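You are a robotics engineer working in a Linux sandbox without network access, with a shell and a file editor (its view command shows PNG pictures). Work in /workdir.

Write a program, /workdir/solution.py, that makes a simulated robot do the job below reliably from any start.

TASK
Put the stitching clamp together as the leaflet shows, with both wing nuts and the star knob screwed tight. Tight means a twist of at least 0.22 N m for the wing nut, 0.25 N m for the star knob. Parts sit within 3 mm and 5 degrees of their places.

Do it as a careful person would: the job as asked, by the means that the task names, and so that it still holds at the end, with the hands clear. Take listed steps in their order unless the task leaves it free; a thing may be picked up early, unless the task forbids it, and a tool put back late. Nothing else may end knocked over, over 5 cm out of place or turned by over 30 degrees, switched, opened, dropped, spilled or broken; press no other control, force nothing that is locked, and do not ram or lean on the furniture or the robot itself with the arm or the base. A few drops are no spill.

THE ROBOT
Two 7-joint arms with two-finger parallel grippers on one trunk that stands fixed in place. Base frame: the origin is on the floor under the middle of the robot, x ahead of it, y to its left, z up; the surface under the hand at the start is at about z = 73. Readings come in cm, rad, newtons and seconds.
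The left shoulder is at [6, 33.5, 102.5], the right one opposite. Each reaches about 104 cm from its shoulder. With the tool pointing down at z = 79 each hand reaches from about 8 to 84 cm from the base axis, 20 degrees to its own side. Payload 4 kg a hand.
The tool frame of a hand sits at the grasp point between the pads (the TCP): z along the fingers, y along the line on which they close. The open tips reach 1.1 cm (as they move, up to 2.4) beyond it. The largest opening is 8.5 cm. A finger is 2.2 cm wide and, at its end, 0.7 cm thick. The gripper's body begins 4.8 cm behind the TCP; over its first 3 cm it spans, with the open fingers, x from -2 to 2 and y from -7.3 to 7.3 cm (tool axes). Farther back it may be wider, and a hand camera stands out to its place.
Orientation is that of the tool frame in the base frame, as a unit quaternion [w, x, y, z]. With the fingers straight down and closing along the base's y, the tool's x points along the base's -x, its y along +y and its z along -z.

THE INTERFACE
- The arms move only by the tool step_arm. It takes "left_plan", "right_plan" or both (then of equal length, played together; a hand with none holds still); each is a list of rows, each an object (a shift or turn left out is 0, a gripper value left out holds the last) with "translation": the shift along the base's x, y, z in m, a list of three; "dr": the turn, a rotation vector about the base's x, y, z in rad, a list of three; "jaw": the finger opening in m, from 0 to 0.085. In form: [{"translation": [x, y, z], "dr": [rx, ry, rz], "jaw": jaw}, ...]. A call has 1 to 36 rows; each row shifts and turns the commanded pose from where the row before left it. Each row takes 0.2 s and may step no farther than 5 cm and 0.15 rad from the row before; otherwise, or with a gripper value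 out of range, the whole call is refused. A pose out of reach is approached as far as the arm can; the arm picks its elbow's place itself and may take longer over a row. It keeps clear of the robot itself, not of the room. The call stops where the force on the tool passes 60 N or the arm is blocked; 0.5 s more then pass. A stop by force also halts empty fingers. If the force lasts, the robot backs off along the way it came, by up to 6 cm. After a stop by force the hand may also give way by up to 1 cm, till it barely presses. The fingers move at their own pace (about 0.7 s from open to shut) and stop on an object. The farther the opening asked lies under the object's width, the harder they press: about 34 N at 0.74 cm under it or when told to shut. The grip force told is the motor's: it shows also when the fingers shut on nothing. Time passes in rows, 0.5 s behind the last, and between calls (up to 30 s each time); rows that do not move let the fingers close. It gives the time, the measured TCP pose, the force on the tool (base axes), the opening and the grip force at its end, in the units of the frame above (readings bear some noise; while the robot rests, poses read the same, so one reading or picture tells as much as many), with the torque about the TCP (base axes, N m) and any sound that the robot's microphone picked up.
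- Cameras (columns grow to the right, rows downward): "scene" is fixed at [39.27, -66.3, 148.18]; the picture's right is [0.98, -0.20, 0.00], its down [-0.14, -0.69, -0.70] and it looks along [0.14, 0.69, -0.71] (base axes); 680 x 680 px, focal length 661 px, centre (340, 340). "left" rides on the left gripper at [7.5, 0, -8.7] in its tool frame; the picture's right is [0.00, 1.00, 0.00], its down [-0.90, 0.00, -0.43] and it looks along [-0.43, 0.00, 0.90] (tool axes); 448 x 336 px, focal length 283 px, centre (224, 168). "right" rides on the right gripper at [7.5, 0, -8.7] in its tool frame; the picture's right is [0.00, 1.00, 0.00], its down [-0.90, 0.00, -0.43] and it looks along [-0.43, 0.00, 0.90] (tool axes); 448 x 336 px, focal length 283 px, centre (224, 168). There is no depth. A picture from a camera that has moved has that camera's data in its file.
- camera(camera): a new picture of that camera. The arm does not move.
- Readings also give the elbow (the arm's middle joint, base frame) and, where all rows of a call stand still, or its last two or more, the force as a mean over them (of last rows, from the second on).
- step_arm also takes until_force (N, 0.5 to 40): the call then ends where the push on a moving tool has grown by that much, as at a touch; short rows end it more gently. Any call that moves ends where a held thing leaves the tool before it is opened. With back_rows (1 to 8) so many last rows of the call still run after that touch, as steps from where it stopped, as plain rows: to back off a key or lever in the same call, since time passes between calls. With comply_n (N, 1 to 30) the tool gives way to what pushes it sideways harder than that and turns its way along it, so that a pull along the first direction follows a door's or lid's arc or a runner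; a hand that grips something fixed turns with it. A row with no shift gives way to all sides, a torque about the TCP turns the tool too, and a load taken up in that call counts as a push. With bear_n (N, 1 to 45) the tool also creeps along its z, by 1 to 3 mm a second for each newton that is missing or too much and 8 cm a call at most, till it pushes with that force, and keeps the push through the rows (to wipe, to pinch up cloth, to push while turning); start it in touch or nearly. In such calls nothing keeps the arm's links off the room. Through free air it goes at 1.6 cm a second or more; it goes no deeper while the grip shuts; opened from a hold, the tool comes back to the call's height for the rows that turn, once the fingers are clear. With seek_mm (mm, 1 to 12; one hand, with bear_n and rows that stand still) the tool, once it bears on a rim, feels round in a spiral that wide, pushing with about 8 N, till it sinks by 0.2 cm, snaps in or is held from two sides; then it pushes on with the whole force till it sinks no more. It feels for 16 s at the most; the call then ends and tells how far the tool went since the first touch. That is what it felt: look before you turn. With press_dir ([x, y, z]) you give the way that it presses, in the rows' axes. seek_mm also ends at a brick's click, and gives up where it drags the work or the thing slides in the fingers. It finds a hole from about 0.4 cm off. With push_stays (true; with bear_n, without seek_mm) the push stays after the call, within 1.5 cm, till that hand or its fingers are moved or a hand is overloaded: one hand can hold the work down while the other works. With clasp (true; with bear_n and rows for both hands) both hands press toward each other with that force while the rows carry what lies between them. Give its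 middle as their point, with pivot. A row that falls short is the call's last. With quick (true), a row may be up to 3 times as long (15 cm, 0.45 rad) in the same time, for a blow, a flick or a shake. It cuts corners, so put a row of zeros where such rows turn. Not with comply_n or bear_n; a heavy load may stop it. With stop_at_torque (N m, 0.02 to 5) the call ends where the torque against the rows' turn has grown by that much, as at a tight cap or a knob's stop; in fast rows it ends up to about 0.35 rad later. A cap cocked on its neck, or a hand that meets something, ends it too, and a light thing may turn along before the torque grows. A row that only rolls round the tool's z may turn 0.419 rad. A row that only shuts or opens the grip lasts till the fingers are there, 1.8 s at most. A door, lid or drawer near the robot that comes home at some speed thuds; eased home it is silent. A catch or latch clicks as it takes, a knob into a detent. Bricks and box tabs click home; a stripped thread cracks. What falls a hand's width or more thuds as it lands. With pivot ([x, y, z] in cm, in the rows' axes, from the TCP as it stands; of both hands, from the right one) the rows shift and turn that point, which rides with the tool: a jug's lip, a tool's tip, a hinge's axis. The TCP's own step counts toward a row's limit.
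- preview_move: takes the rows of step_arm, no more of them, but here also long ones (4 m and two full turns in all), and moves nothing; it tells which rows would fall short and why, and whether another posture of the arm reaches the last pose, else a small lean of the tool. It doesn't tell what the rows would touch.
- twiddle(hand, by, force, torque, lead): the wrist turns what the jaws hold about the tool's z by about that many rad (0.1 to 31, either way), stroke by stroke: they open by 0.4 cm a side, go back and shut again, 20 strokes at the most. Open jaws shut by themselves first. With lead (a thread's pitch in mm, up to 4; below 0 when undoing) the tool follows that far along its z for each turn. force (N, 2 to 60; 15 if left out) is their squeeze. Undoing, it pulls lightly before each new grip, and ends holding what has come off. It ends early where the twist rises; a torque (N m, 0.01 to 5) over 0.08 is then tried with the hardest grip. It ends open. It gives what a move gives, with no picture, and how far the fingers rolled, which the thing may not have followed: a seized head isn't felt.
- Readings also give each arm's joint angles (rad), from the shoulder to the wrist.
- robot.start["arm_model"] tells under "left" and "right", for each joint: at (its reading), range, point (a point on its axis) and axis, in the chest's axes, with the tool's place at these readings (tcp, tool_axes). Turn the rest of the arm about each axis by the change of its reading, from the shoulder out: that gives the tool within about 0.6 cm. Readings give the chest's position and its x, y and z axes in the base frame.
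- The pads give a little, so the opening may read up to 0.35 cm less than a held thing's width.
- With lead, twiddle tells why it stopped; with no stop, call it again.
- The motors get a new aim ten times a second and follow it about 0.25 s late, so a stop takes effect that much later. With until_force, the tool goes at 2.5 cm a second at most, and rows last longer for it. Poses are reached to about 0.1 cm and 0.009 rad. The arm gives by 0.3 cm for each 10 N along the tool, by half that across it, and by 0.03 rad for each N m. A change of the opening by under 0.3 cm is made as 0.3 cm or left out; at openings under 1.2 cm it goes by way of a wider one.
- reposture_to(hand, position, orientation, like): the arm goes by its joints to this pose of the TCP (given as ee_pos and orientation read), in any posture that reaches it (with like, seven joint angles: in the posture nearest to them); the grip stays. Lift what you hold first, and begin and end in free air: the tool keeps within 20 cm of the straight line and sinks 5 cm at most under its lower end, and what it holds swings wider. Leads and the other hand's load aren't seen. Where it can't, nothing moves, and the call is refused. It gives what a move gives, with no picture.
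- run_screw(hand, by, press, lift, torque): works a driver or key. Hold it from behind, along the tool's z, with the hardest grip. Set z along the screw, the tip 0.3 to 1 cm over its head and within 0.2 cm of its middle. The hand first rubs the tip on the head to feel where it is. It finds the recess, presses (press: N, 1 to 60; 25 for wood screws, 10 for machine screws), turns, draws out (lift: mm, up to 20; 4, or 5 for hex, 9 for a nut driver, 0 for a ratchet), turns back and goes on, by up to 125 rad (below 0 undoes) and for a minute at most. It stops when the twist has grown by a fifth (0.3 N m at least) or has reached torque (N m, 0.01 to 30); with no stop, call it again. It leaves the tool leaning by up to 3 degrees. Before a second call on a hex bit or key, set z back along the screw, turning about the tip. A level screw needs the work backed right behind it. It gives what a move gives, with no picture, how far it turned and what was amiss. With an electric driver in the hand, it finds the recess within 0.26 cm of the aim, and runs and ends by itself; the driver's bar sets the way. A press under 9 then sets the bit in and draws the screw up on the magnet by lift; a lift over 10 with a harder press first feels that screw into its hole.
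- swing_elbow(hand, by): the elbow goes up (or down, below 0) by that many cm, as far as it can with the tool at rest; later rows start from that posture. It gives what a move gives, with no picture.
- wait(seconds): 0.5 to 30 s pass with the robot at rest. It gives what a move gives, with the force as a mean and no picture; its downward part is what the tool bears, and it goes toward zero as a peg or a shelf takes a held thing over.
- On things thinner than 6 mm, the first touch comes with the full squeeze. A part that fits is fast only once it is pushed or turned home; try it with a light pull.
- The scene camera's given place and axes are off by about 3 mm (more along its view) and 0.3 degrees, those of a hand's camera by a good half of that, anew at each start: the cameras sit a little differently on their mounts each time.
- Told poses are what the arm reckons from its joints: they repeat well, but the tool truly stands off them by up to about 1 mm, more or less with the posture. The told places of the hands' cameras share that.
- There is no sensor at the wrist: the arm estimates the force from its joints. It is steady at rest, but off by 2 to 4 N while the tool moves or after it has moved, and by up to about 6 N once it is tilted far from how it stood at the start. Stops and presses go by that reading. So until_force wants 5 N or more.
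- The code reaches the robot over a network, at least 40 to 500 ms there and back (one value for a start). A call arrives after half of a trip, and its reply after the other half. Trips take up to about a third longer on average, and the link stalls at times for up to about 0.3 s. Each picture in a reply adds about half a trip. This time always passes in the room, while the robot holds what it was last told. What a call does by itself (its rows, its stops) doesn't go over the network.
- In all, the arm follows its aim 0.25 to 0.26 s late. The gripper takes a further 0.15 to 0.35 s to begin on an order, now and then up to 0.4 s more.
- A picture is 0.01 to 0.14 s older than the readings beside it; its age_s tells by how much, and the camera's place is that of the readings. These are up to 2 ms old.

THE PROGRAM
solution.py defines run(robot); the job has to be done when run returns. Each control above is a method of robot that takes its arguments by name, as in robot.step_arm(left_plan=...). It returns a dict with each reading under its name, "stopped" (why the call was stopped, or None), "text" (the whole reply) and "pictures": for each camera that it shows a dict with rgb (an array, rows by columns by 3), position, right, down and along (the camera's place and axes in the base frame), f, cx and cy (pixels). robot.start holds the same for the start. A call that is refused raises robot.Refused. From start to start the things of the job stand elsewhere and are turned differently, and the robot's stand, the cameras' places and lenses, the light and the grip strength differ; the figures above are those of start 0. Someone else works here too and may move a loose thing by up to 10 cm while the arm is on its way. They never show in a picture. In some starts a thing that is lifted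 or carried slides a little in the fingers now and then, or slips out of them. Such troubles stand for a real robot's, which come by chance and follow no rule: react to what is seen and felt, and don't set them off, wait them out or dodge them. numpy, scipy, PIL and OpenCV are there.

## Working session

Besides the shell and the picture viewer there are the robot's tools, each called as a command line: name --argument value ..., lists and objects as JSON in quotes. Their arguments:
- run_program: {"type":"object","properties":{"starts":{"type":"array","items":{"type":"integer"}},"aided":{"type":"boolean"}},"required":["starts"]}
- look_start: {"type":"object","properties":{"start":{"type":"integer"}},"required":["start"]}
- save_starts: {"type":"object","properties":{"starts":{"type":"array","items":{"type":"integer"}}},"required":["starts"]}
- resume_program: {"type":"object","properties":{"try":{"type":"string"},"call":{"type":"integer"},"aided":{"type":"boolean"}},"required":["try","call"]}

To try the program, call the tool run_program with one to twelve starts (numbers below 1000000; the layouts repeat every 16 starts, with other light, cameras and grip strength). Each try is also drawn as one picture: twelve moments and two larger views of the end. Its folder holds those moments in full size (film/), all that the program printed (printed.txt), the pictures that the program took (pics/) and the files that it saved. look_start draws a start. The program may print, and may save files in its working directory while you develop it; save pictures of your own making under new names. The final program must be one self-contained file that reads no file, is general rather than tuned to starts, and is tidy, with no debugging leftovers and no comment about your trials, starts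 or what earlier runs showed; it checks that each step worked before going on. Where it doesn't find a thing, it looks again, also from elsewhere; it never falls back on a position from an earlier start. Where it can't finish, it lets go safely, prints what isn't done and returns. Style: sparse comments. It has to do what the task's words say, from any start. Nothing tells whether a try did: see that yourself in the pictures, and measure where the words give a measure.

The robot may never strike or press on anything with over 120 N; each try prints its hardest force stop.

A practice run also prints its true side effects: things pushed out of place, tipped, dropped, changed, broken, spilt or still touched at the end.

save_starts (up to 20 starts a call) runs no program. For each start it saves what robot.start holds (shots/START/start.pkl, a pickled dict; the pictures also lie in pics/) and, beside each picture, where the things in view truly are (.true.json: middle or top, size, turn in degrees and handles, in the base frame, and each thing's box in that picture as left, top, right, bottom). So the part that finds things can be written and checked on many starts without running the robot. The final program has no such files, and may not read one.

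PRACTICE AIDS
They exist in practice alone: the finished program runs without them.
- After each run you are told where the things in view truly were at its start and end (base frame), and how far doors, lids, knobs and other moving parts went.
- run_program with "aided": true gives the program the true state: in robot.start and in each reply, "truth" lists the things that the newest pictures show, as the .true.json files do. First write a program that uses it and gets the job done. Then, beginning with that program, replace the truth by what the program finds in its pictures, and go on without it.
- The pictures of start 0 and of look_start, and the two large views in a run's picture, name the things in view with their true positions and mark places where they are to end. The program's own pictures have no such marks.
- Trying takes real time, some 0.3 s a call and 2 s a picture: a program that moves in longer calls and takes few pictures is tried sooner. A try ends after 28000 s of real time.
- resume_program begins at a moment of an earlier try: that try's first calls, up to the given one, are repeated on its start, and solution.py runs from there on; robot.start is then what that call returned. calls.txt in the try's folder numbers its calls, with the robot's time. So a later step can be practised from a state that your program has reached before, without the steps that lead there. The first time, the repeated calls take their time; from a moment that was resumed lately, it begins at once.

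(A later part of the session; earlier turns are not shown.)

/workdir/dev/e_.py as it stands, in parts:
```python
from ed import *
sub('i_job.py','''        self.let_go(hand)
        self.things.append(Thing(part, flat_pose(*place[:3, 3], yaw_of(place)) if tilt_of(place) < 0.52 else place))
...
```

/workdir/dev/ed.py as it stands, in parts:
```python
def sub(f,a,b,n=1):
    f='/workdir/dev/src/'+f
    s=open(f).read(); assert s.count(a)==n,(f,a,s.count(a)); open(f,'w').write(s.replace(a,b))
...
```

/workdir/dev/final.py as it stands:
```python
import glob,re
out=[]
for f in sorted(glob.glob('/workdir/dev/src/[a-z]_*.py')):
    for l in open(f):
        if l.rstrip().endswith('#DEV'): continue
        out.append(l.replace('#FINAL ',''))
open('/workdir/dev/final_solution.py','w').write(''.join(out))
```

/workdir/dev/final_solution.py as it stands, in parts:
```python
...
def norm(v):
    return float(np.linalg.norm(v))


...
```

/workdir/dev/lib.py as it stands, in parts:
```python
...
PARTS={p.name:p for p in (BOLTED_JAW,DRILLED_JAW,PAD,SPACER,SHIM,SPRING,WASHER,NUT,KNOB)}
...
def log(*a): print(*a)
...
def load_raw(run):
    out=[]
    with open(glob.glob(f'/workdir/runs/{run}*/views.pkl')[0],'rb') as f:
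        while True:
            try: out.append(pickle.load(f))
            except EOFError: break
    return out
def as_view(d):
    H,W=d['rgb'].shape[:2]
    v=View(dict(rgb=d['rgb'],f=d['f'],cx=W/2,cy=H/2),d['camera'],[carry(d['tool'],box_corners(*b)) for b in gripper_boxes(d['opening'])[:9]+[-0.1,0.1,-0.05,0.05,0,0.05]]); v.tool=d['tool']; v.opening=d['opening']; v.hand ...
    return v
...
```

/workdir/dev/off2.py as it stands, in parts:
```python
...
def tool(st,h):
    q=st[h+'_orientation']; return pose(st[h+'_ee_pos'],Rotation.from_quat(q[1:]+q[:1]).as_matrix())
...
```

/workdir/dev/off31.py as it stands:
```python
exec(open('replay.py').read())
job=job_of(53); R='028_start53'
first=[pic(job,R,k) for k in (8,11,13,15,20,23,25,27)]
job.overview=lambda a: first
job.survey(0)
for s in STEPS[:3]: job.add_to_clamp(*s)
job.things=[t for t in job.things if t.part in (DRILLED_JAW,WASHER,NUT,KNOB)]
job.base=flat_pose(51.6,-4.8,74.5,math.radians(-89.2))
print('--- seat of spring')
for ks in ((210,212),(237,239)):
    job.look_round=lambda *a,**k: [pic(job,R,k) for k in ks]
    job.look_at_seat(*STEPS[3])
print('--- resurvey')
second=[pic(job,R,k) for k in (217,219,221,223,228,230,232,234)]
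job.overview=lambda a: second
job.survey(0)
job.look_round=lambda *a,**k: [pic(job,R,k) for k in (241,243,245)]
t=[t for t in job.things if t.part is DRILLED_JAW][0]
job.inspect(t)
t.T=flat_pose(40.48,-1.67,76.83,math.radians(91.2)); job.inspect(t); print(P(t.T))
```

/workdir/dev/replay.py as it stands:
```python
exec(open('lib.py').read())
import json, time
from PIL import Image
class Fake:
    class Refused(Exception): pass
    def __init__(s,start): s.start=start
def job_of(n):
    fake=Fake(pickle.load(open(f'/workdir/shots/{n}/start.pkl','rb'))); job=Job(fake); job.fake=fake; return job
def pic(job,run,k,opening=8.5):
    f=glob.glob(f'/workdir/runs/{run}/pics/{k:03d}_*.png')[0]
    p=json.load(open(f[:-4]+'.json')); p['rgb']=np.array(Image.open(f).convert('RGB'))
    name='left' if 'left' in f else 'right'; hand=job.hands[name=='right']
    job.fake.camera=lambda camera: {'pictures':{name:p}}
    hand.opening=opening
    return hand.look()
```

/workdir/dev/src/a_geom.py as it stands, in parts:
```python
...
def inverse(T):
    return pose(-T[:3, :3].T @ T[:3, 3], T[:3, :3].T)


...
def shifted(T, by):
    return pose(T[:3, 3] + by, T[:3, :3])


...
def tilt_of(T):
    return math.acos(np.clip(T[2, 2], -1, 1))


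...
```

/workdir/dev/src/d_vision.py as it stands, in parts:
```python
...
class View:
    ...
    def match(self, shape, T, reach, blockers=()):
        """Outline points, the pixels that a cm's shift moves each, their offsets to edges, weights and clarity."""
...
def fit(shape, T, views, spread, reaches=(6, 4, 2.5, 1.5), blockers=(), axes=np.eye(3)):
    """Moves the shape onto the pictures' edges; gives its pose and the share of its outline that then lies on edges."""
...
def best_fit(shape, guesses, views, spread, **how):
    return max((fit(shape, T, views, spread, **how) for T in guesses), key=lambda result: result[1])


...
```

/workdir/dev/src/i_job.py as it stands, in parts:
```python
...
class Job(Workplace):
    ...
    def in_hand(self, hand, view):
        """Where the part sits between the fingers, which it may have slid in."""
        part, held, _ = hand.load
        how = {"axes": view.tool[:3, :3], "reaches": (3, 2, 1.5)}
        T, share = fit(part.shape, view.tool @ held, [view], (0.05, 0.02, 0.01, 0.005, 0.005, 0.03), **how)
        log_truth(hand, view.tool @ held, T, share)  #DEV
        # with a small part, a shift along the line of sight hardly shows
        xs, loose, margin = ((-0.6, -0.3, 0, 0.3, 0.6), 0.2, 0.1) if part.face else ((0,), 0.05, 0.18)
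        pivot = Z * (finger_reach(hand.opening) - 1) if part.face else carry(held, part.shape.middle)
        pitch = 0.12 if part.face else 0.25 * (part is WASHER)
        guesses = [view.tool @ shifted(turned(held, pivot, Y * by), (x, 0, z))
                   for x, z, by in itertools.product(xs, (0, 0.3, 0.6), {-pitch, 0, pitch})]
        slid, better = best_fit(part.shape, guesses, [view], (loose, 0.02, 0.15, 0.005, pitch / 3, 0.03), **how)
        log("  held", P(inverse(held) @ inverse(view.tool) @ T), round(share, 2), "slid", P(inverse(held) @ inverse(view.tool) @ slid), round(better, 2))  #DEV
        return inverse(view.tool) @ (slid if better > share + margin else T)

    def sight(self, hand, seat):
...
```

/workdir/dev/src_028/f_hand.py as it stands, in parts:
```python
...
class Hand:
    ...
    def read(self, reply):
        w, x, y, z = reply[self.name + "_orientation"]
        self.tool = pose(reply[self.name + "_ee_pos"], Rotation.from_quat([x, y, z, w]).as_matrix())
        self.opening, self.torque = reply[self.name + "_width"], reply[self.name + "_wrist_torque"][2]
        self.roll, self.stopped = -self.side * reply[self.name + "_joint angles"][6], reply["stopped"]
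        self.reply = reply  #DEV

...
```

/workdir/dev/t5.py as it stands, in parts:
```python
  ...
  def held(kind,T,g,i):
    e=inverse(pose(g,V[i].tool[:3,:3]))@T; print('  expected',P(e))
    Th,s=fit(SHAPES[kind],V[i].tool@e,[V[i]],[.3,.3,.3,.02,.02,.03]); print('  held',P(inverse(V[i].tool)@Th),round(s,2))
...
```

```bash
cd /workdir/dev; export OMP_NUM_THREADS=1 OPENBLAS_NUM_THREADS=1; cat > off38.py <<'E'
exec(open('lib.py').read())
import re
names=sys.argv[1].split(',')
for run in sorted(glob.glob('/workdir/runs/022_*')):
    run=run.split('/')[-1]
    L=open(f'/workdir/runs/{run}/log.txt').read().split('\n')
    D=load_raw(run)
    depth={}
    last=None
    for l in L:
        m=re.match(r'\s+view (\d+)',l)
        if m: last=int(m[1])
        if 'touch depth' in l: depth[last]=l.split()[-1]
    for k,d in enumerate(D):
        if d['part'] and d['part'].split()[-1] in names and d['held'] is not None:
            v=as_view(d); part=PARTS[d['part']]; held=d['held']
            how={"axes": v.tool[:3, :3], "reaches": (3, 2, 1.5)}
            T,share=fit(part.shape,v.tool@held,[v],(0.05,0.02,0.01,0.005,0.005,0.03),**how)
            o=f"{run} {k} {part.name} tilt{math.degrees(tilt_of(v.tool@DOWN4)) if 0 else 0} tight {((inverse(v.tool)@T)[:3,3]-held[:3,3]).round(2)} {share:.2f}"
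            for loose in (0.05,0.012):
                g=[v.tool@shifted(held,(0,0,z)) for z in (0,0.3,0.6)]
                S,b=best_fit(part.shape,g,[v],(loose,0.02,0.15,0.005,0.005,0.03),**how)
                o+=f" | {((inverse(v.tool)@S)[:3,3]-held[:3,3]).round(2)} {b:.2f}"
            print(o,depth.get(k,''))
E
python3 off38.py knob,nut
```

```text
022_start32 120 wing nut tilt0 tight [-0.04  0.   -0.  ] 0.71 | [-0.01  0.   -0.05] 0.72 | [-0.    0.   -0.06] 0.72 
022_start32 121 wing nut tilt0 tight [-0.03  0.01 -0.  ] 0.71 | [ 0.    0.01 -0.06] 0.71 | [-0.    0.01 -0.06] 0.71 0.35
022_start32 128 wing nut tilt0 tight [0.03 0.01 0.  ] 0.72 | [-0.01  0.    0.08] 0.74 | [-0.    0.    0.07] 0.74 
022_start32 129 wing nut tilt0 tight [ 0.04 -0.    0.  ] 0.70 | [0.01 0.   0.05] 0.70 | [0.   0.   0.06] 0.70 0.27
022_start32 150 star knob tilt0 tight [ 0.02 -0.    0.01] 0.67 | [-0.05 -0.    0.09] 0.70 | [-0.   -0.    0.04] 0.69 
022_start32 151 star knob tilt0 tight [ 0.02 -0.    0.01] 0.70 | [-0.05 -0.    0.09] 0.72 | [-0.   -0.    0.04] 0.71 0.27
022_start35 123 wing nut tilt0 tight [0.03 0.01 0.  ] 0.76 | [-0.    0.01  0.05] 0.76 | [-0.    0.01  0.06] 0.77 
022_start35 124 wing nut tilt0 tight [0.03 0.01 0.  ] 0.73 | [-0.03  0.    0.09] 0.74 | [0.   0.01 0.04] 0.74 0.05
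022_start35 131 wing nut tilt0 tight [-0.09 -0.01 -0.  ] 0.70 | [-0.02 -0.01 -0.14] 0.73 | [-0.   -0.01 -0.15] 0.73 
022_start35 132 wing nut tilt0 tight [0.01 0.   0.  ] 0.72 | [0. 0. 0.] 0.72 | [-0.    0.    0.01] 0.72 0.25
022_start35 139 star knob tilt0 tight [-0.02 -0.01  0.01] 0.65 | [-0.09 -0.01  0.09] 0.69 | [-0.   -0.    0.01] 0.62 
022_start35 140 star knob tilt0 tight [-0.02 -0.01  0.01] 0.67 | [-0.09 -0.01  0.1 ] 0.73 | [-0.   -0.    0.01] 0.63 0.29
022_start37 104 wing nut tilt0 tight [-0.03 -0.01 -0.  ] 0.37 | [-0.03 -0.    0.16] 0.43 | [-0.   -0.    0.13] 0.42 
022_start37 105 wing nut tilt0 tight [-0.04 -0.02 -0.  ] 0.38 | [-0.01 -0.02 -0.05] 0.38 | [-0.   -0.02 -0.06] 0.38 0.19
022_start37 116 wing nut tilt0 tight [ 0.01 -0.01  0.  ] 0.70 | [-0.01 -0.01  0.04] 0.71 | [-0.   -0.01  0.03] 0.71 
022_start37 117 wing nut tilt0 tight [-0.06 -0.02 -0.  ] 0.69 | [-0.03 -0.02 -0.06] 0.69 | [-0.   -0.02 -0.1 ] 0.68 0.23
022_start37 138 star knob tilt0 tight [ 0.04 -0.    0.  ] 0.55 | [-0.06 -0.01  0.19] 0.67 | [-0.   -0.01  0.13] 0.65 
022_start37 139 star knob tilt0 tight [ 0.04 -0.    0.  ] 0.56 | [-0.05 -0.01  0.19] 0.70 | [-0.   -0.01  0.13] 0.68 0.22
022_start39 95 wing nut tilt0 tight [-0.03 -0.01 -0.  ] 0.61 | [ 0.   -0.01 -0.06] 0.61 | [-0.   -0.01 -0.05] 0.61 
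022_start39 96 wing nut tilt0 tight [-0.02 -0.01  0.  ] 0.67 | [-0.05 -0.01  0.14] 0.68 | [-0.   -0.01 -0.03] 0.67 
022_start39 113 wing nut tilt0 tight [ 0.07 -0.    0.  ] 0.46 | [0.03 0.   0.06] 0.46 | [0.   0.   0.09] 0.45 
022_start39 114 wing nut tilt0 tight [0.06 0.01 0.  ] 0.41 | [-0.01 -0.    0.14] 0.42 | [-0.   -0.    0.12] 0.42 0.26
022_start39 121 star knob tilt0 tight [0.11 0.   0.  ] 0.46 | [-0.09 -0.    0.46] 0.68 | [-0.01 -0.    0.37] 0.61 
022_start39 122 star knob tilt0 tight [ 0.11 -0.    0.  ] 0.48 | [-0.09 -0.    0.46] 0.69 | [-0.01 -0.    0.37] 0.62 -0.04
022_start39 123 star knob tilt0 tight [0.03 0.   0.  ] 0.44 | [-0.14 -0.01  0.39] 0.67 | [-0.01  0.    0.25] 0.50 
022_start39 124 star knob tilt0 tight [ 0.03 -0.    0.  ] 0.49 | [-0.13 -0.01  0.39] 0.69 | [-0.01 -0.01  0.25] 0.54 -0.25
022_start41 106 wing nut tilt0 tight [-0.07  0.   -0.  ] 0.70 | [-0.01  0.   -0.09] 0.71 | [-0.   0.  -0.1] 0.71 
022_start41 107 wing nut tilt0 tight [-0.06  0.01 -0.  ] 0.74 | [-0.03  0.01 -0.06] 0.73 | [-0.    0.01 -0.1 ] 0.73 0.24
022_start41 114 wing nut tilt0 tight [-0.01 -0.02  0.  ] 0.45 | [-0.02 -0.03  0.01] 0.45 | [-0.   -0.03 -0.01] 0.45 
022_start41 115 wing nut tilt0 tight [-0.01 -0.02  0.  ] 0.45 | [-0.02 -0.02  0.13] 0.47 | [-0.   -0.02  0.1 ] 0.47 0.24
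022_start41 122 star knob tilt0 tight [0.   0.01 0.  ] 0.60 | [-0.1  -0.01  0.19] 0.71 | [-0.   -0.    0.08] 0.64 
022_start41 123 star knob tilt0 tight [0.01 0.01 0.  ] 0.62 | [-0.08  0.    0.16] 0.73 | [-0.   -0.    0.09] 0.67 0.23
022_start42 133 wing nut tilt0 tight [-0.02 -0.01 -0.  ] 0.71 | [-0.   -0.01 -0.02] 0.71 | [ 0.   -0.01 -0.03] 0.71 
022_start42 134 wing nut tilt0 tight [-0.02 -0.01 -0.  ] 0.65 | [ 0.01 -0.01 -0.03] 0.65 | [ 0.   -0.01 -0.03] 0.65 0.24
022_start42 141 wing nut tilt0 tight [-0.02  0.   -0.  ] 0.72 | [-0.02  0.   -0.01] 0.72 | [-0.    0.   -0.03] 0.72 
022_start42 142 wing nut tilt0 tight [-0.02  0.   -0.  ] 0.67 | [ 0.    0.   -0.03] 0.68 | [ 0.    0.   -0.03] 0.68 0.28
022_start42 149 star knob tilt0 tight [ 0.02 -0.    0.01] 0.62 | [-0.06 -0.    0.14] 0.70 | [-0.   -0.    0.08] 0.67 
022_start42 150 star knob tilt0 tight [ 0.04 -0.    0.01] 0.64 | [-0.08 -0.    0.17] 0.75 | [-0.01 -0.    0.09] 0.70 0.24
022_start43 174 wing nut tilt0 tight [0.04 0.01 0.  ] 0.74 | [-0.05  0.01  0.12] 0.75 | [-0.    0.01  0.06] 0.74 
022_start43 175 wing nut tilt0 tight [0.03 0.01 0.  ] 0.65 | [-0.01  0.01  0.05] 0.65 | [-0.    0.01  0.04] 0.65 0.25
022_start43 182 wing nut tilt0 tight [-0.03  0.   -0.  ] 0.69 | [-0.01  0.   -0.03] 0.69 | [-0.    0.   -0.04] 0.69 
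022_start43 183 wing nut tilt0 tight [-0.01 -0.    0.  ] 0.75 | [-0.04 -0.    0.06] 0.77 | [-0. -0. -0.] 0.76 0.21
022_start43 190 star knob tilt0 tight [ 0.02 -0.    0.01] 0.71 | [-0.05 -0.01  0.1 ] 0.75 | [-0.   -0.01  0.06] 0.73 
022_start43 191 star knob tilt0 tight [ 0.01 -0.    0.  ] 0.68 | [-0.06 -0.01  0.12] 0.72 | [-0.   -0.01  0.05] 0.70 0.25
022_start46 109 wing nut tilt0 tight [-0.03  0.   -0.  ] 0.67 | [-0.04  0.    0.15] 0.68 | [-0.    0.    0.11] 0.68 
022_start46 110 wing nut tilt0 tight [-0.   -0.01  0.  ] 0.68 | [-0.04 -0.    0.14] 0.73 | [-0.   -0.    0.09] 0.72 0.23
022_start46 117 wing nut tilt0 tight [0.01 0.   0.  ] 0.64 | [0.01 0.   0.01] 0.64 | [0.   0.   0.02] 0.64 
022_start46 118 wing nut tilt0 tight [ 0.01  0.   -0.  ] 0.59 | [ 0.03  0.   -0.03] 0.59 | [-0.    0.01  0.04] 0.59 0.26
022_start46 125 star knob tilt0 tight [0.04 0.   0.01] 0.61 | [-0.04 -0.    0.16] 0.71 | [-0.   -0.    0.11] 0.70 
022_start46 126 star knob tilt0 tight [0.04 0.   0.01] 0.66 | [-0.03  0.    0.15] 0.75 | [-0.    0.    0.11] 0.74 0.25
022_start47 168 wing nut tilt0 tight [-0. -0. -0.] 0.75 | [-0. -0. -0.] 0.75 | [-0. -0. -0.] 0.75 
022_start47 169 wing nut tilt0 tight [ 0.  0. -0.] 0.74 | [ 0.  0. -0.] 0.74 | [-0.  0.  0.] 0.74 
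022_start47 184 wing nut tilt0 tight [ 0.03 -0.01  0.  ] 0.74 | [-0.   -0.01  0.04] 0.74 | [-0.   -0.01  0.05] 0.74 
022_start47 185 wing nut tilt0 tight [ 0.03 -0.01  0.  ] 0.76 | [ 0.02 -0.01  0.02] 0.76 | [-0.   -0.01  0.05] 0.76 0.04
022_start47 186 wing nut tilt0 tight [-0.03 -0.01 -0.  ] 0.65 | [ 0.02 -0.01 -0.09] 0.67 | [ 0.   -0.   -0.06] 0.64 
022_start47 187 wing nut tilt0 tight [-0.06  0.   -0.  ] 0.69 | [-0.02  0.   -0.07] 0.69 | [-0.    0.   -0.09] 0.69 0.34
022_start47 194 wing nut tilt0 tight [-0.04 -0.   -0.  ] 0.70 | [-0.03 -0.01  0.12] 0.70 | [-0.   -0.01  0.08] 0.70 
022_start47 195 wing nut tilt0 tight [ 0.04 -0.    0.  ] 0.74 | [ 0.   -0.    0.06] 0.73 | [ 0.   -0.    0.07] 0.73 
022_start47 230 star knob tilt0 tight [ 0.08 -0.    0.  ] 0.31 | [-0.1  0.   0.6] 0.72 | [-0.01  0.    0.49] 0.64 
022_start47 231 star knob tilt0 tight [-0.07  0.   -0.  ] 0.34 | [-0.05  0.    0.82] 0.69 | [-0.    0.    0.77] 0.66 -0.41
022_start47 232 star knob tilt0 tight [-0.04 -0.   -0.  ] 0.35 | [0.07 0.   0.58] 0.52 | [-0.   -0.    0.86] 0.69 
022_start47 233 star knob tilt0 tight [-0.03 -0.   -0.  ] 0.31 | [-0.05 -0.    0.9 ] 0.72 | [-0.   -0.    0.86] 0.70 
022_start47 264 star knob tilt0 tight [-0.01  0.    0.  ] 0.53 | [-0.12 -0.01  0.21] 0.71 | [-0.   -0.    0.09] 0.59 
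022_start47 265 star knob tilt0 tight [0.05 0.   0.  ] 0.31 | [-0.08 -0.01  0.6 ] 0.68 | [-0.01 -0.01  0.52] 0.62 -0.34
```

```bash
cd /workdir/dev; export OMP_NUM_THREADS=1 OPENBLAS_NUM_THREADS=1; python3 off38.py spring,washer | cut -c1-150
```

```text
022_start32 54 spring tilt0 tight [ 0.03 -0.01  0.  ] 0.71 | [-0.   -0.01  0.07] 0.72 | [ 0.   -0.01  0.06] 0.72 
022_start32 55 spring tilt0 tight [-0.01 -0.02  0.  ] 0.73 | [-0.02 -0.02  0.03] 0.72 | [-0.   -0.02 -0.01] 0.72 0.57
022_start32 92 washer tilt0 tight [ 0.03 -0.    0.  ] 0.77 | [-0.03 -0.    0.1 ] 0.79 | [-0.   -0.    0.05] 0.79 
022_start32 93 washer tilt0 tight [ 0.02 -0.    0.  ] 0.78 | [-0.04 -0.01  0.09] 0.79 | [-0.   -0.    0.04] 0.78 0.54
022_start32 100 washer tilt0 tight [0.04 0.01 0.  ] 0.73 | [0.01 0.01 0.04] 0.73 | [0.   0.01 0.05] 0.73 
022_start32 101 washer tilt0 tight [ 0.   -0.01  0.  ] 0.72 | [-0.06 -0.01  0.15] 0.71 | [-0.   -0.01  0.04] 0.70 0.51
022_start32 108 washer tilt0 tight [ 0.01 -0.    0.  ] 0.68 | [-0.03 -0.    0.06] 0.70 | [-0.   -0.    0.02] 0.68 
022_start32 109 washer tilt0 tight [-0.    0.01  0.  ] 0.59 | [-0.02 -0.02  0.09] 0.63 | [-0.   -0.02  0.06] 0.62 0.58
022_start33 39 spring tilt0 tight [-0.02 -0.01 -0.  ] 0.63 | [-0.01 -0.    0.23] 0.70 | [-0.   -0.    0.21] 0.70 
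022_start33 40 spring tilt0 tight [-0.01 -0.    0.  ] 0.71 | [-0.04 -0.    0.05] 0.72 | [-0.01 -0.01  0.01] 0.71 0.62
022_start33 55 washer tilt0 tight [-0.04  0.01 -0.  ] 0.72 | [-0.02  0.   -0.03] 0.71 | [-0.    0.   -0.05] 0.71 
022_start33 56 washer tilt0 tight [-0.04  0.   -0.  ] 0.74 | [-0.02  0.01 -0.03] 0.74 | [-0.    0.01 -0.05] 0.74 0.7
022_start33 104 washer tilt0 tight [ 0.05 -0.    0.  ] 0.72 | [ 0.02 -0.    0.03] 0.72 | [-0.   -0.    0.07] 0.71 
022_start33 105 washer tilt0 tight [0.03 0.01 0.  ] 0.62 | [0.01 0.01 0.02] 0.62 | [0.   0.01 0.04] 0.62 0.54
022_start35 40 spring tilt0 tight [-0.03  0.   -0.  ] 0.71 | [-0.01  0.   -0.03] 0.71 | [-0.    0.   -0.05] 0.71 
022_start35 41 spring tilt0 tight [-0.01  0.01 -0.  ] 0.71 | [-0.    0.01 -0.02] 0.71 | [ 0.    0.01 -0.02] 0.71 
022_start35 78 washer tilt0 tight [-0.03  0.01 -0.  ] 0.57 | [-0.01  0.01 -0.03] 0.57 | [-0.    0.01 -0.05] 0.57 
022_start35 79 washer tilt0 tight [-0.04 -0.01 -0.  ] 0.60 | [-0.01  0.   -0.05] 0.61 | [-0.   -0.   -0.06] 0.61 0.14
022_start35 86 washer tilt0 tight [ 0. -0.  0.] 0.67 | [-0.01 -0.    0.04] 0.67 | [-0.   -0.    0.02] 0.67 
022_start35 87 washer tilt0 tight [ 0.01 -0.   -0.  ] 0.67 | [ 0.02 -0.   -0.02] 0.67 | [ 0.   -0.    0.01] 0.66 0.16
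022_start35 94 washer tilt0 tight [-0.06 -0.02 -0.  ] 0.62 | [-0.04 -0.02 -0.03] 0.62 | [-0.    0.   -0.02] 0.61 
022_start35 115 washer tilt0 tight [-0.03  0.    0.  ] 0.74 | [-0.05 -0.    0.04] 0.75 | [-0.    0.   -0.04] 0.72 
022_start35 116 washer tilt0 tight [-0.04 -0.    0.  ] 0.69 | [-0.05 -0.    0.01] 0.68 | [-0.   -0.   -0.07] 0.66 0.11
022_start37 50 spring tilt0 tight [ 0.02 -0.01  0.  ] 0.72 | [ 0.01 -0.01  0.01] 0.72 | [ 0.   -0.01  0.03] 0.72 
022_start37 51 spring tilt0 tight [0.02 0.   0.  ] 0.69 | [-0.02 -0.01  0.24] 0.70 | [-0.01 -0.01  0.21] 0.69 0.56
022_start37 80 washer tilt0 tight [ 0.04 -0.    0.  ] 0.71 | [-0.01 -0.    0.07] 0.71 | [-0.   -0.    0.07] 0.71 
022_start37 81 washer tilt0 tight [ 0.02 -0.    0.  ] 0.68 | [-0.   -0.    0.05] 0.67 | [-0.   -0.    0.05] 0.67 0.58
022_start37 88 washer tilt0 tight [ 0.04 -0.    0.  ] 0.64 | [-0.05 -0.01  0.13] 0.68 | [-0.   -0.    0.06] 0.66 
022_start37 89 washer tilt0 tight [ 0.02 -0.01  0.  ] 0.59 | [-0.03 -0.01  0.07] 0.62 | [-0.   -0.01  0.04] 0.60 0.54
022_start37 96 washer tilt0 tight [ 0.01 -0.    0.  ] 0.56 | [0.   0.   0.02] 0.56 | [-0.    0.    0.02] 0.56 
022_start37 97 washer tilt0 tight [ 0.02 -0.01  0.  ] 0.53 | [ 0.01 -0.    0.01] 0.53 | [ 0.   -0.    0.02] 0.52 0.57
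022_start39 55 spring tilt0 tight [-0.  0. -0.] 0.61 | [ 0.   -0.02  0.24] 0.64 | [-0.   -0.02  0.25] 0.64 
022_start39 56 spring tilt0 tight [0.03 0.   0.  ] 0.63 | [-0.01 -0.01  0.28] 0.66 | [-0.   -0.01  0.28] 0.66 0.6
022_start39 71 washer tilt0 tight [ 0.04 -0.01  0.  ] 0.51 | [-0.04 -0.01  0.14] 0.54 | [-0.   -0.01  0.08] 0.53 
022_start39 72 washer tilt0 tight [ 0.03 -0.    0.  ] 0.53 | [-0.03 -0.    0.1 ] 0.56 | [-0.   -0.    0.06] 0.55 0.59
022_start39 79 washer tilt0 tight [-0.01 -0.02  0.  ] 0.59 | [-0.02 -0.02  0.03] 0.59 | [-0.   -0.01  0.01] 0.60 
022_start39 80 washer tilt0 tight [-0.02 -0.02 -0.  ] 0.51 | [-0.   -0.02 -0.02] 0.50 | [-0.   -0.02 -0.02] 0.50 0.15
022_start39 87 washer tilt0 tight [ 0.03 -0.01  0.  ] 0.68 | [-0.03 -0.01  0.08] 0.68 | [-0.   -0.01  0.05] 0.69 
022_start39 88 washer tilt0 tight [ 0.03 -0.    0.  ] 0.42 | [ 0.02 -0.    0.01] 0.42 | [ 0.   -0.    0.04] 0.42 0.56
022_start41 50 spring tilt0 tight [-0.05 -0.   -0.  ] 0.70 | [-0.05 -0.   -0.  ] 0.70 | [-0.01 -0.01 -0.05] 0.69 
022_start41 51 spring tilt0 tight [0. 0. 0.] 0.66 | [-0.03  0.    0.05] 0.66 | [ 0.   -0.01  0.3 ] 0.66 0.57
022_start41 66 washer tilt0 tight [-0.01  0.01  0.  ] 0.67 | [-0.02  0.01  0.01] 0.68 | [-0.    0.01 -0.01] 0.67 
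022_start41 67 washer tilt0 tight [-0.03  0.01  0.  ] 0.67 | [-0.04  0.01  0.02] 0.69 | [-0.    0.01 -0.03] 0.66 
022_start41 82 washer tilt0 tight [ 0.01  0.   -0.  ] 0.67 | [ 0.02  0.   -0.  ] 0.67 | [0.   0.   0.02] 0.67 
022_start41 83 washer tilt0 tight [0. 0. 0.] 0.72 | [0. 0. 0.] 0.71 | [-0.  0.  0.] 0.72 0.53
022_start41 90 washer tilt0 tight [-0.02  0.    0.  ] 0.70 | [-0.03  0.    0.  ] 0.70 | [-0.    0.   -0.03] 0.68 
022_start41 91 washer tilt0 tight [-0.03  0.01  0.  ] 0.73 | [-0.05  0.01  0.03] 0.74 | [-0.    0.01 -0.03] 0.72 
022_start42 81 spring tilt0 tight [ 0.01 -0.    0.  ] 0.63 | [-0.01 -0.01  0.25] 0.73 | [-0.   -0.01  0.23] 0.73 
022_start42 82 spring tilt0 tight [0.02 0.01 0.  ] 0.64 | [-0.01 -0.01  0.27] 0.77 | [-0.   -0.01  0.25] 0.76 0.58
022_start42 97 washer tilt0 tight [0.05 0.   0.  ] 0.79 | [-0.04  0.    0.12] 0.81 | [-0.    0.    0.07] 0.81 
022_start42 98 washer tilt0 tight [ 0.04 -0.    0.  ] 0.79 | [-0.03  0.    0.1 ] 0.80 | [-0.    0.    0.06] 0.80 0.56
022_start42 105 washer tilt0 tight [0.05 0.   0.  ] 0.75 | [-0.03  0.    0.11] 0.77 | [-0.    0.    0.07] 0.76 
022_start42 106 washer tilt0 tight [ 0.04 -0.02  0.  ] 0.70 | [-0.04  0.    0.13] 0.72 | [-0.    0.    0.09] 0.71 
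022_start42 121 washer tilt0 tight [ 0.04 -0.    0.  ] 0.61 | [-0.03  0.01  0.12] 0.65 | [-0.    0.01  0.08] 0.65 
022_start42 122 washer tilt0 tight [ 0.04 -0.    0.  ] 0.58 | [-0.04 -0.    0.11] 0.61 | [-0.   -0.    0.06] 0.59 0.53
022_start43 78 spring tilt0 tight [-0.01 -0.    0.  ] 0.65 | [-0.01 -0.01  0.34] 0.68 | [ 0.   -0.    0.31] 0.69 
022_start43 79 spring tilt0 tight [-0.02 -0.01  0.  ] 0.69 | [-0.03 -0.    0.32] 0.71 | [-0.   -0.    0.29] 0.71 0.57
022_start43 94 washer tilt0 tight [ 0.03 -0.02  0.  ] 0.66 | [-0.04 -0.02  0.1 ] 0.68 | [-0.   -0.02  0.05] 0.67 
022_start43 95 washer tilt0 tight [ 0.02 -0.01  0.  ] 0.66 | [-0.03 -0.01  0.07] 0.67 | [-0.   -0.01  0.04] 0.67 0.55
022_start43 140 washer tilt0 tight [0.04 0.   0.  ] 0.71 | [-0.04  0.01  0.12] 0.72 | [-0.    0.01  0.07] 0.72 
022_start43 141 washer tilt0 tight [ 0.01 -0.    0.  ] 0.68 | [-0.01 -0.    0.03] 0.69 | [-0.   -0.    0.02] 0.69 0.47
022_start43 162 washer tilt0 tight [-0.01 -0.   -0.  ] 0.71 | [ 0.02 -0.   -0.04] 0.72 | [-0.   -0.01 -0.01] 0.71 
022_start43 163 washer tilt0 tight [-0.01  0.02 -0.  ] 0.72 | [ 0.02  0.01 -0.05] 0.70 | [ 0.    0.02 -0.03] 0.73 0.54
022_start44 58 spring tilt0 tight [-0.02  0.01  0.  ] 0.62 | [-0.02  0.01  0.62] 0.66 | [-0.01  0.01  0.6 ] 0.66 
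022_start44 59 spring tilt0 tight [-0.01 -0.01  0.  ] 0.59 | [-0.03  0.01  0.62] 0.67 | [-0.    0.01  0.31] 0.67 0.5
022_start45 76 spring tilt0 tight [ 0.01 -0.01  0.  ] 0.51 | [-0.   -0.01  0.32] 0.56 | [ 0.   -0.01  0.32] 0.56 
022_start45 77 spring tilt0 tight [0.02 0.01 0.  ] 0.52 | [-0.03  0.01  0.1 ] 0.55 | [0.   0.   0.31] 0.53 0.57
022_start45 92 washer tilt0 tight [0.02 0.01 0.  ] 0.60 | [-0.02  0.01  0.06] 0.61 | [-0.    0.01  0.04] 0.61 
022_start45 93 washer tilt0 tight [0. 0. 0.] 0.65 | [-0.05 -0.    0.08] 0.67 | [-0.    0.    0.01] 0.65 0.14
022_start45 114 washer tilt0 tight [ 0.01 -0.01  0.  ] 0.58 | [-0.02 -0.01  0.07] 0.59 | [-0.   -0.01  0.05] 0.58 
022_start45 115 washer tilt0 tight [-0.01 -0.02  0.  ] 0.51 | [-0.01 -0.02  0.  ] 0.51 | [-0.   -0.02 -0.  ] 0.51 0.57
022_start45 122 washer tilt0 tight [ 0.01 -0.01  0.  ] 0.64 | [-0.04 -0.01  0.07] 0.65 | [-0.   -0.01  0.03] 0.65 
022_start45 123 washer tilt0 tight [ 0.02 -0.    0.  ] 0.60 | [ 0.02 -0.    0.  ] 0.60 | [ 0.   -0.    0.02] 0.59 0.19
022_start45 124 washer tilt0 tight [-0.09 -0.01 -0.  ] 0.49 | [-0.03 -0.01 -0.15] 0.54 | [-0.   -0.01 -0.18] 0.54 
022_start45 125 washer tilt0 tight [-0.1  -0.01 -0.  ] 0.59 | [-0.01 -0.01 -0.17] 0.64 | [-0.   -0.01 -0.18] 0.65 0.28
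022_start45 126 washer tilt0 tight [-0.04  0.01 -0.  ] 0.41 | [ 0.01  0.01 -0.1 ] 0.42 | [ 0.    0.01 -0.09] 0.42 
022_start45 127 washer tilt0 tight [-0.04  0.01 -0.  ] 0.53 | [ 0.01  0.01 -0.11] 0.55 | [ 0.    0.01 -0.08] 0.55 0.36
022_start46 54 spring tilt0 tight [ 0.02  0.01 -0.  ] 0.64 | [-0.02 -0.01  0.26] 0.69 | [-0.   -0.01  0.23] 0.69 
022_start46 55 spring tilt0 tight [ 0.03  0.02 -0.  ] 0.68 | [-0.03  0.    0.28] 0.71 | [-0.    0.    0.25] 0.71 0.59
022_start46 70 washer tilt0 tight [ 0.01 -0.02  0.  ] 0.60 | [-0.02 -0.02  0.04] 0.61 | [-0.   -0.02  0.02] 0.60 
022_start46 71 washer tilt0 tight [-0.03 -0.03  0.  ] 0.69 | [-0.05 -0.03  0.04] 0.70 | [-0.   -0.02 -0.02] 0.67 0.57
022_start46 77 washer tilt0 tight [ 0.02 -0.01  0.  ] 0.66 | [-0.01 -0.01  0.06] 0.67 | [-0.   -0.01  0.05] 0.68 
022_start46 78 washer tilt0 tight [-0.01 -0.02  0.  ] 0.59 | [-0.05 -0.02  0.06] 0.60 | [-0.   -0.01  0.01] 0.59 
022_start46 93 washer tilt0 tight [-0.01 -0.02  0.  ] 0.67 | [-0.02 -0.02  0.02] 0.68 | [-0.   -0.02  0.01] 0.68 
022_start46 94 washer tilt0 tight [-0.02 -0.02  0.  ] 0.59 | [-0.03 -0.02  0.02] 0.60 | [-0.   -0.01 -0.01] 0.58 
022_start47 36 spring tilt0 tight [-0.01 -0.01  0.  ] 0.68 | [-0.05 -0.01  0.06] 0.69 | [-0.01 -0.01  0.01] 0.69 
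022_start47 37 spring tilt0 tight [-0.01  0.    0.  ] 0.65 | [-0.03  0.    0.03] 0.66 | [ 0.   -0.    0.24] 0.65 0.53
022_start47 52 washer tilt0 tight [-0.05 -0.01 -0.  ] 0.67 | [-0.   -0.   -0.06] 0.65 | [-0.   -0.   -0.06] 0.65 
022_start47 53 washer tilt0 tight [-0.06 -0.02 -0.  ] 0.66 | [-0.04 -0.01 -0.02] 0.65 | [-0.   -0.01 -0.06] 0.66 
022_start47 92 washer tilt0 tight [-0.04 -0.   -0.  ] 0.79 | [-0.03 -0.   -0.03] 0.79 | [-0.    0.   -0.06] 0.79 
022_start47 93 washer tilt0 tight [-0.04 -0.01 -0.  ] 0.71 | [-0.   -0.   -0.06] 0.74 | [-0.   -0.   -0.05] 0.74 -0.05
022_start47 108 washer tilt0 tight [-0.03  0.   -0.  ] 0.72 | [-0.03  0.    0.  ] 0.72 | [-0.    0.   -0.03] 0.72 
022_start47 109 washer tilt0 tight [-0.02 -0.   -0.  ] 0.70 | [-0.   -0.   -0.03] 0.70 | [-0.   -0.   -0.03] 0.70 0.57
022_start47 146 washer tilt0 tight [-0.01 -0.01  0.  ] 0.79 | [-0.01 -0.01  0.  ] 0.79 | [-0.   -0.01 -0.01] 0.79 
022_start47 147 washer tilt0 tight [0.03 0.01 0.  ] 0.66 | [-0.03  0.01  0.1 ] 0.70 | [-0.    0.01  0.06] 0.69 0.6
```

```bash
cd /workdir/dev; export OMP_NUM_THREADS=1 OPENBLAS_NUM_THREADS=1; python3 - <<'E'
from ed import *
sub('i_job.py','''        xs, loose, margin = ((-0.6, -0.3, 0, 0.3, 0.6), 0.2, 0.1) if part.face else ((0,), 0.05, 0.18)
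''','''        xs = (-0.6, -0.3, 0, 0.3, 0.6) if part.face else (0,)
        loose, margin = (0.2, 0.1) if part.face else (0.012, 0.03) if part.threaded else (0.05, 0.18)
''')
sub('i_job.py','''        return inverse(view.tool) @ (slid if better > share + margin else T)
''','''        slight = part.threaded and norm((slid - view.tool @ held)[:3, 3]) < 0.2
        return inverse(view.tool) @ (slid if better > share + margin and not slight else T)
''')
E
python3 off37.py | grep -v free | cut -c1-150; python3 final.py; python3 -m py_compile final_solution.py; grep -n "DEV\|log(" final_solution.py; awk 'length>120{print FILENAME": "FNR": "length}' final_solution.py; wc -l final_solution.py
```

```text
before [62.03 -33.19 74.49 y33.6 t0.0] 0.7440022388635228 ['[62.02 -33.17 74.49 y33.6 t0.0]', '[62.04 -33.18 74.49 y33.6 t0.0]', '[61.98 -33.21 74.49 
before [49.51 -13.14 74.49 y29.9 t0.0] 0.685414786556212 ['[49.49 -13.11 74.49 y29.7 t0.0]', '[49.51 -13.12 74.49 y29.7 t0.0]', '[49.50 -13.16 74.49 y
  held [-0.03 0.00 -0.00 y-0.2 t0.2] 0.49 slid [0.01 -0.01 -0.15 y-0.1 t0.1] 0.58
652 [0.03 0.   0.  ]
  held [-0.13 0.00 -0.00 y0.0 t0.2] 0.52 slid [0.01 -0.00 -0.41 y0.2 t0.0] 0.65
654 [-0.01 -0.    0.41]
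  held [-0.06 -0.00 -0.00 y0.3 t0.0] 0.3 slid [0.01 -0.01 -0.46 y0.8 t0.1] 0.65
666 [-0.01 -0.01  0.46]
  held [-0.05 -0.00 -0.00 y0.1 t0.0] 0.29 slid [0.01 -0.01 -0.46 y0.7 t0.1] 0.64
668 [-0.01 -0.01  0.46]
  held [-0.05 -0.01 -0.00 y-0.2 t0.0] 0.26 slid [0.01 -0.01 -0.47 y0.1 t0.1] 0.65
678 [-0.01 -0.01  0.47]
  held [-0.04 0.00 -0.00 y-0.1 t0.1] 0.29 slid [0.01 -0.01 -0.47 y0.4 t0.1] 0.67
680 [-0.01 -0.01  0.47]
  held [0.03 -0.01 0.00 y-0.7 t0.0] 0.44 slid [0.01 0.00 -0.12 y-0.1 t0.1] 0.49
818 [-0.03 -0.01 -0.  ]
  held [0.03 -0.00 0.00 y-0.8 t0.0] 0.45 slid [0.01 -0.00 -0.14 y-0.3 t0.1] 0.51
820 [-0.03 -0.   -0.  ]
411:    light = np.log(cv2.GaussianBlur(rgb.astype(np.float32), (0, 0), 1.0) + 1)
1855 final_solution.py
```

```bash
cd /workdir/dev; export OMP_NUM_THREADS=1 OPENBLAS_NUM_THREADS=1; cp final_solution.py ../solution.py; cp final_solution.py final_035.py; cp -r src src_035; python3 -m pyflakes ../solution.py 2>&1 | head; head -30 ../solution.py; time timeout 400 python3 off31.py 2>&1 | tail -30 | cut -c1-200
```

```text
python3.13: No module named pyflakes
"""Assembles the stitching clamp. Lengths are in cm, angles in rad, poses are 4 x 4 matrices."""
import contextlib
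import copy
import functools
import itertools
import math
from collections import namedtuple
from dataclasses import dataclass, replace

import cv2
import numpy as np
from scipy.spatial import ConvexHull
from scipy.spatial.transform import Rotation

X, Y, Z = np.eye(3)
DOWN = np.diag([-1.0, 1.0, -1.0])
PI, NEVER = math.pi, math.inf


class Trouble(Exception):
    """A step didn't go as it should."""


class Missed(Trouble):
    """The fingers came up without the part."""


# ---------------------------------------------------------------- poses

def turn(vector):
   drilled jaw [40.49 -4.66 76.87 y-89.0 t0.2] 0.92
   spacer [57.36 24.64 74.49 y-6.0 t0.0] 0.89
   shim [46.54 21.96 75.30 y-88.9 t0.0] 0.95
   jaw pad [37.53 21.81 75.30 y91.2 t0.0] 0.88
   leaflet [[-21.3, 17.9], [23.7, 16.7]]
   wing nut [60.79 -21.63 74.50 y64.2 t0.0]
   star knob [47.14 -32.25 74.50 y43.7 t0.0]
   washer [38.51 -37.79 75.30 y0.1 t0.0]
   washer [38.34 -32.32 75.30 y0.1 t0.0]
   washer [38.29 -26.89 75.30 y-0.6 t0.0]
--- seat of spring
  base [51.59 -4.78 74.65 y-89.1 t0.1] 0.56
  on seat spring [0.10 0.02 -0.03 y-0.0 t0.4] 0.64
  coloured True
  base [51.34 -4.87 74.66 y-88.4 t0.2] 0.6
  on seat spring [0.13 0.02 -0.02 y0.0 t0.4] 0.69
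  coloured True
--- resurvey
SURVEY board [47.48 -5.54 74.50 y-89.1 t0.0] 0.61 base [51.54 -4.76 74.50 y-89.5 t0.2] 0.78
   drilled jaw [40.47 -4.65 76.87 y-89.1 t0.2] 0.91
   star knob [47.11 -32.23 74.50 y43.6 t0.0]
   wing nut [60.77 -21.60 74.50 y64.1 t0.0]
   washer [38.50 -37.79 75.30 y-0.0 t0.0]
   washer [38.32 -32.31 75.30 y0.2 t0.0]
   washer [38.26 -26.86 75.30 y-0.7 t0.0]
  inspect drilled jaw [40.39 -4.90 76.87 y-88.2 t0.3] 0.54
  singly [0.94 0.92 0.67]
  inspect drilled jaw [40.37 -4.92 76.83 y-88.2 t0.1] 0.53
  singly [0.94 0.92 0.69]
[40.37 -4.92 76.83 y-88.2 t0.1]
real	0m45.977s
user	0m44.629s
sys	0m0.780s
```

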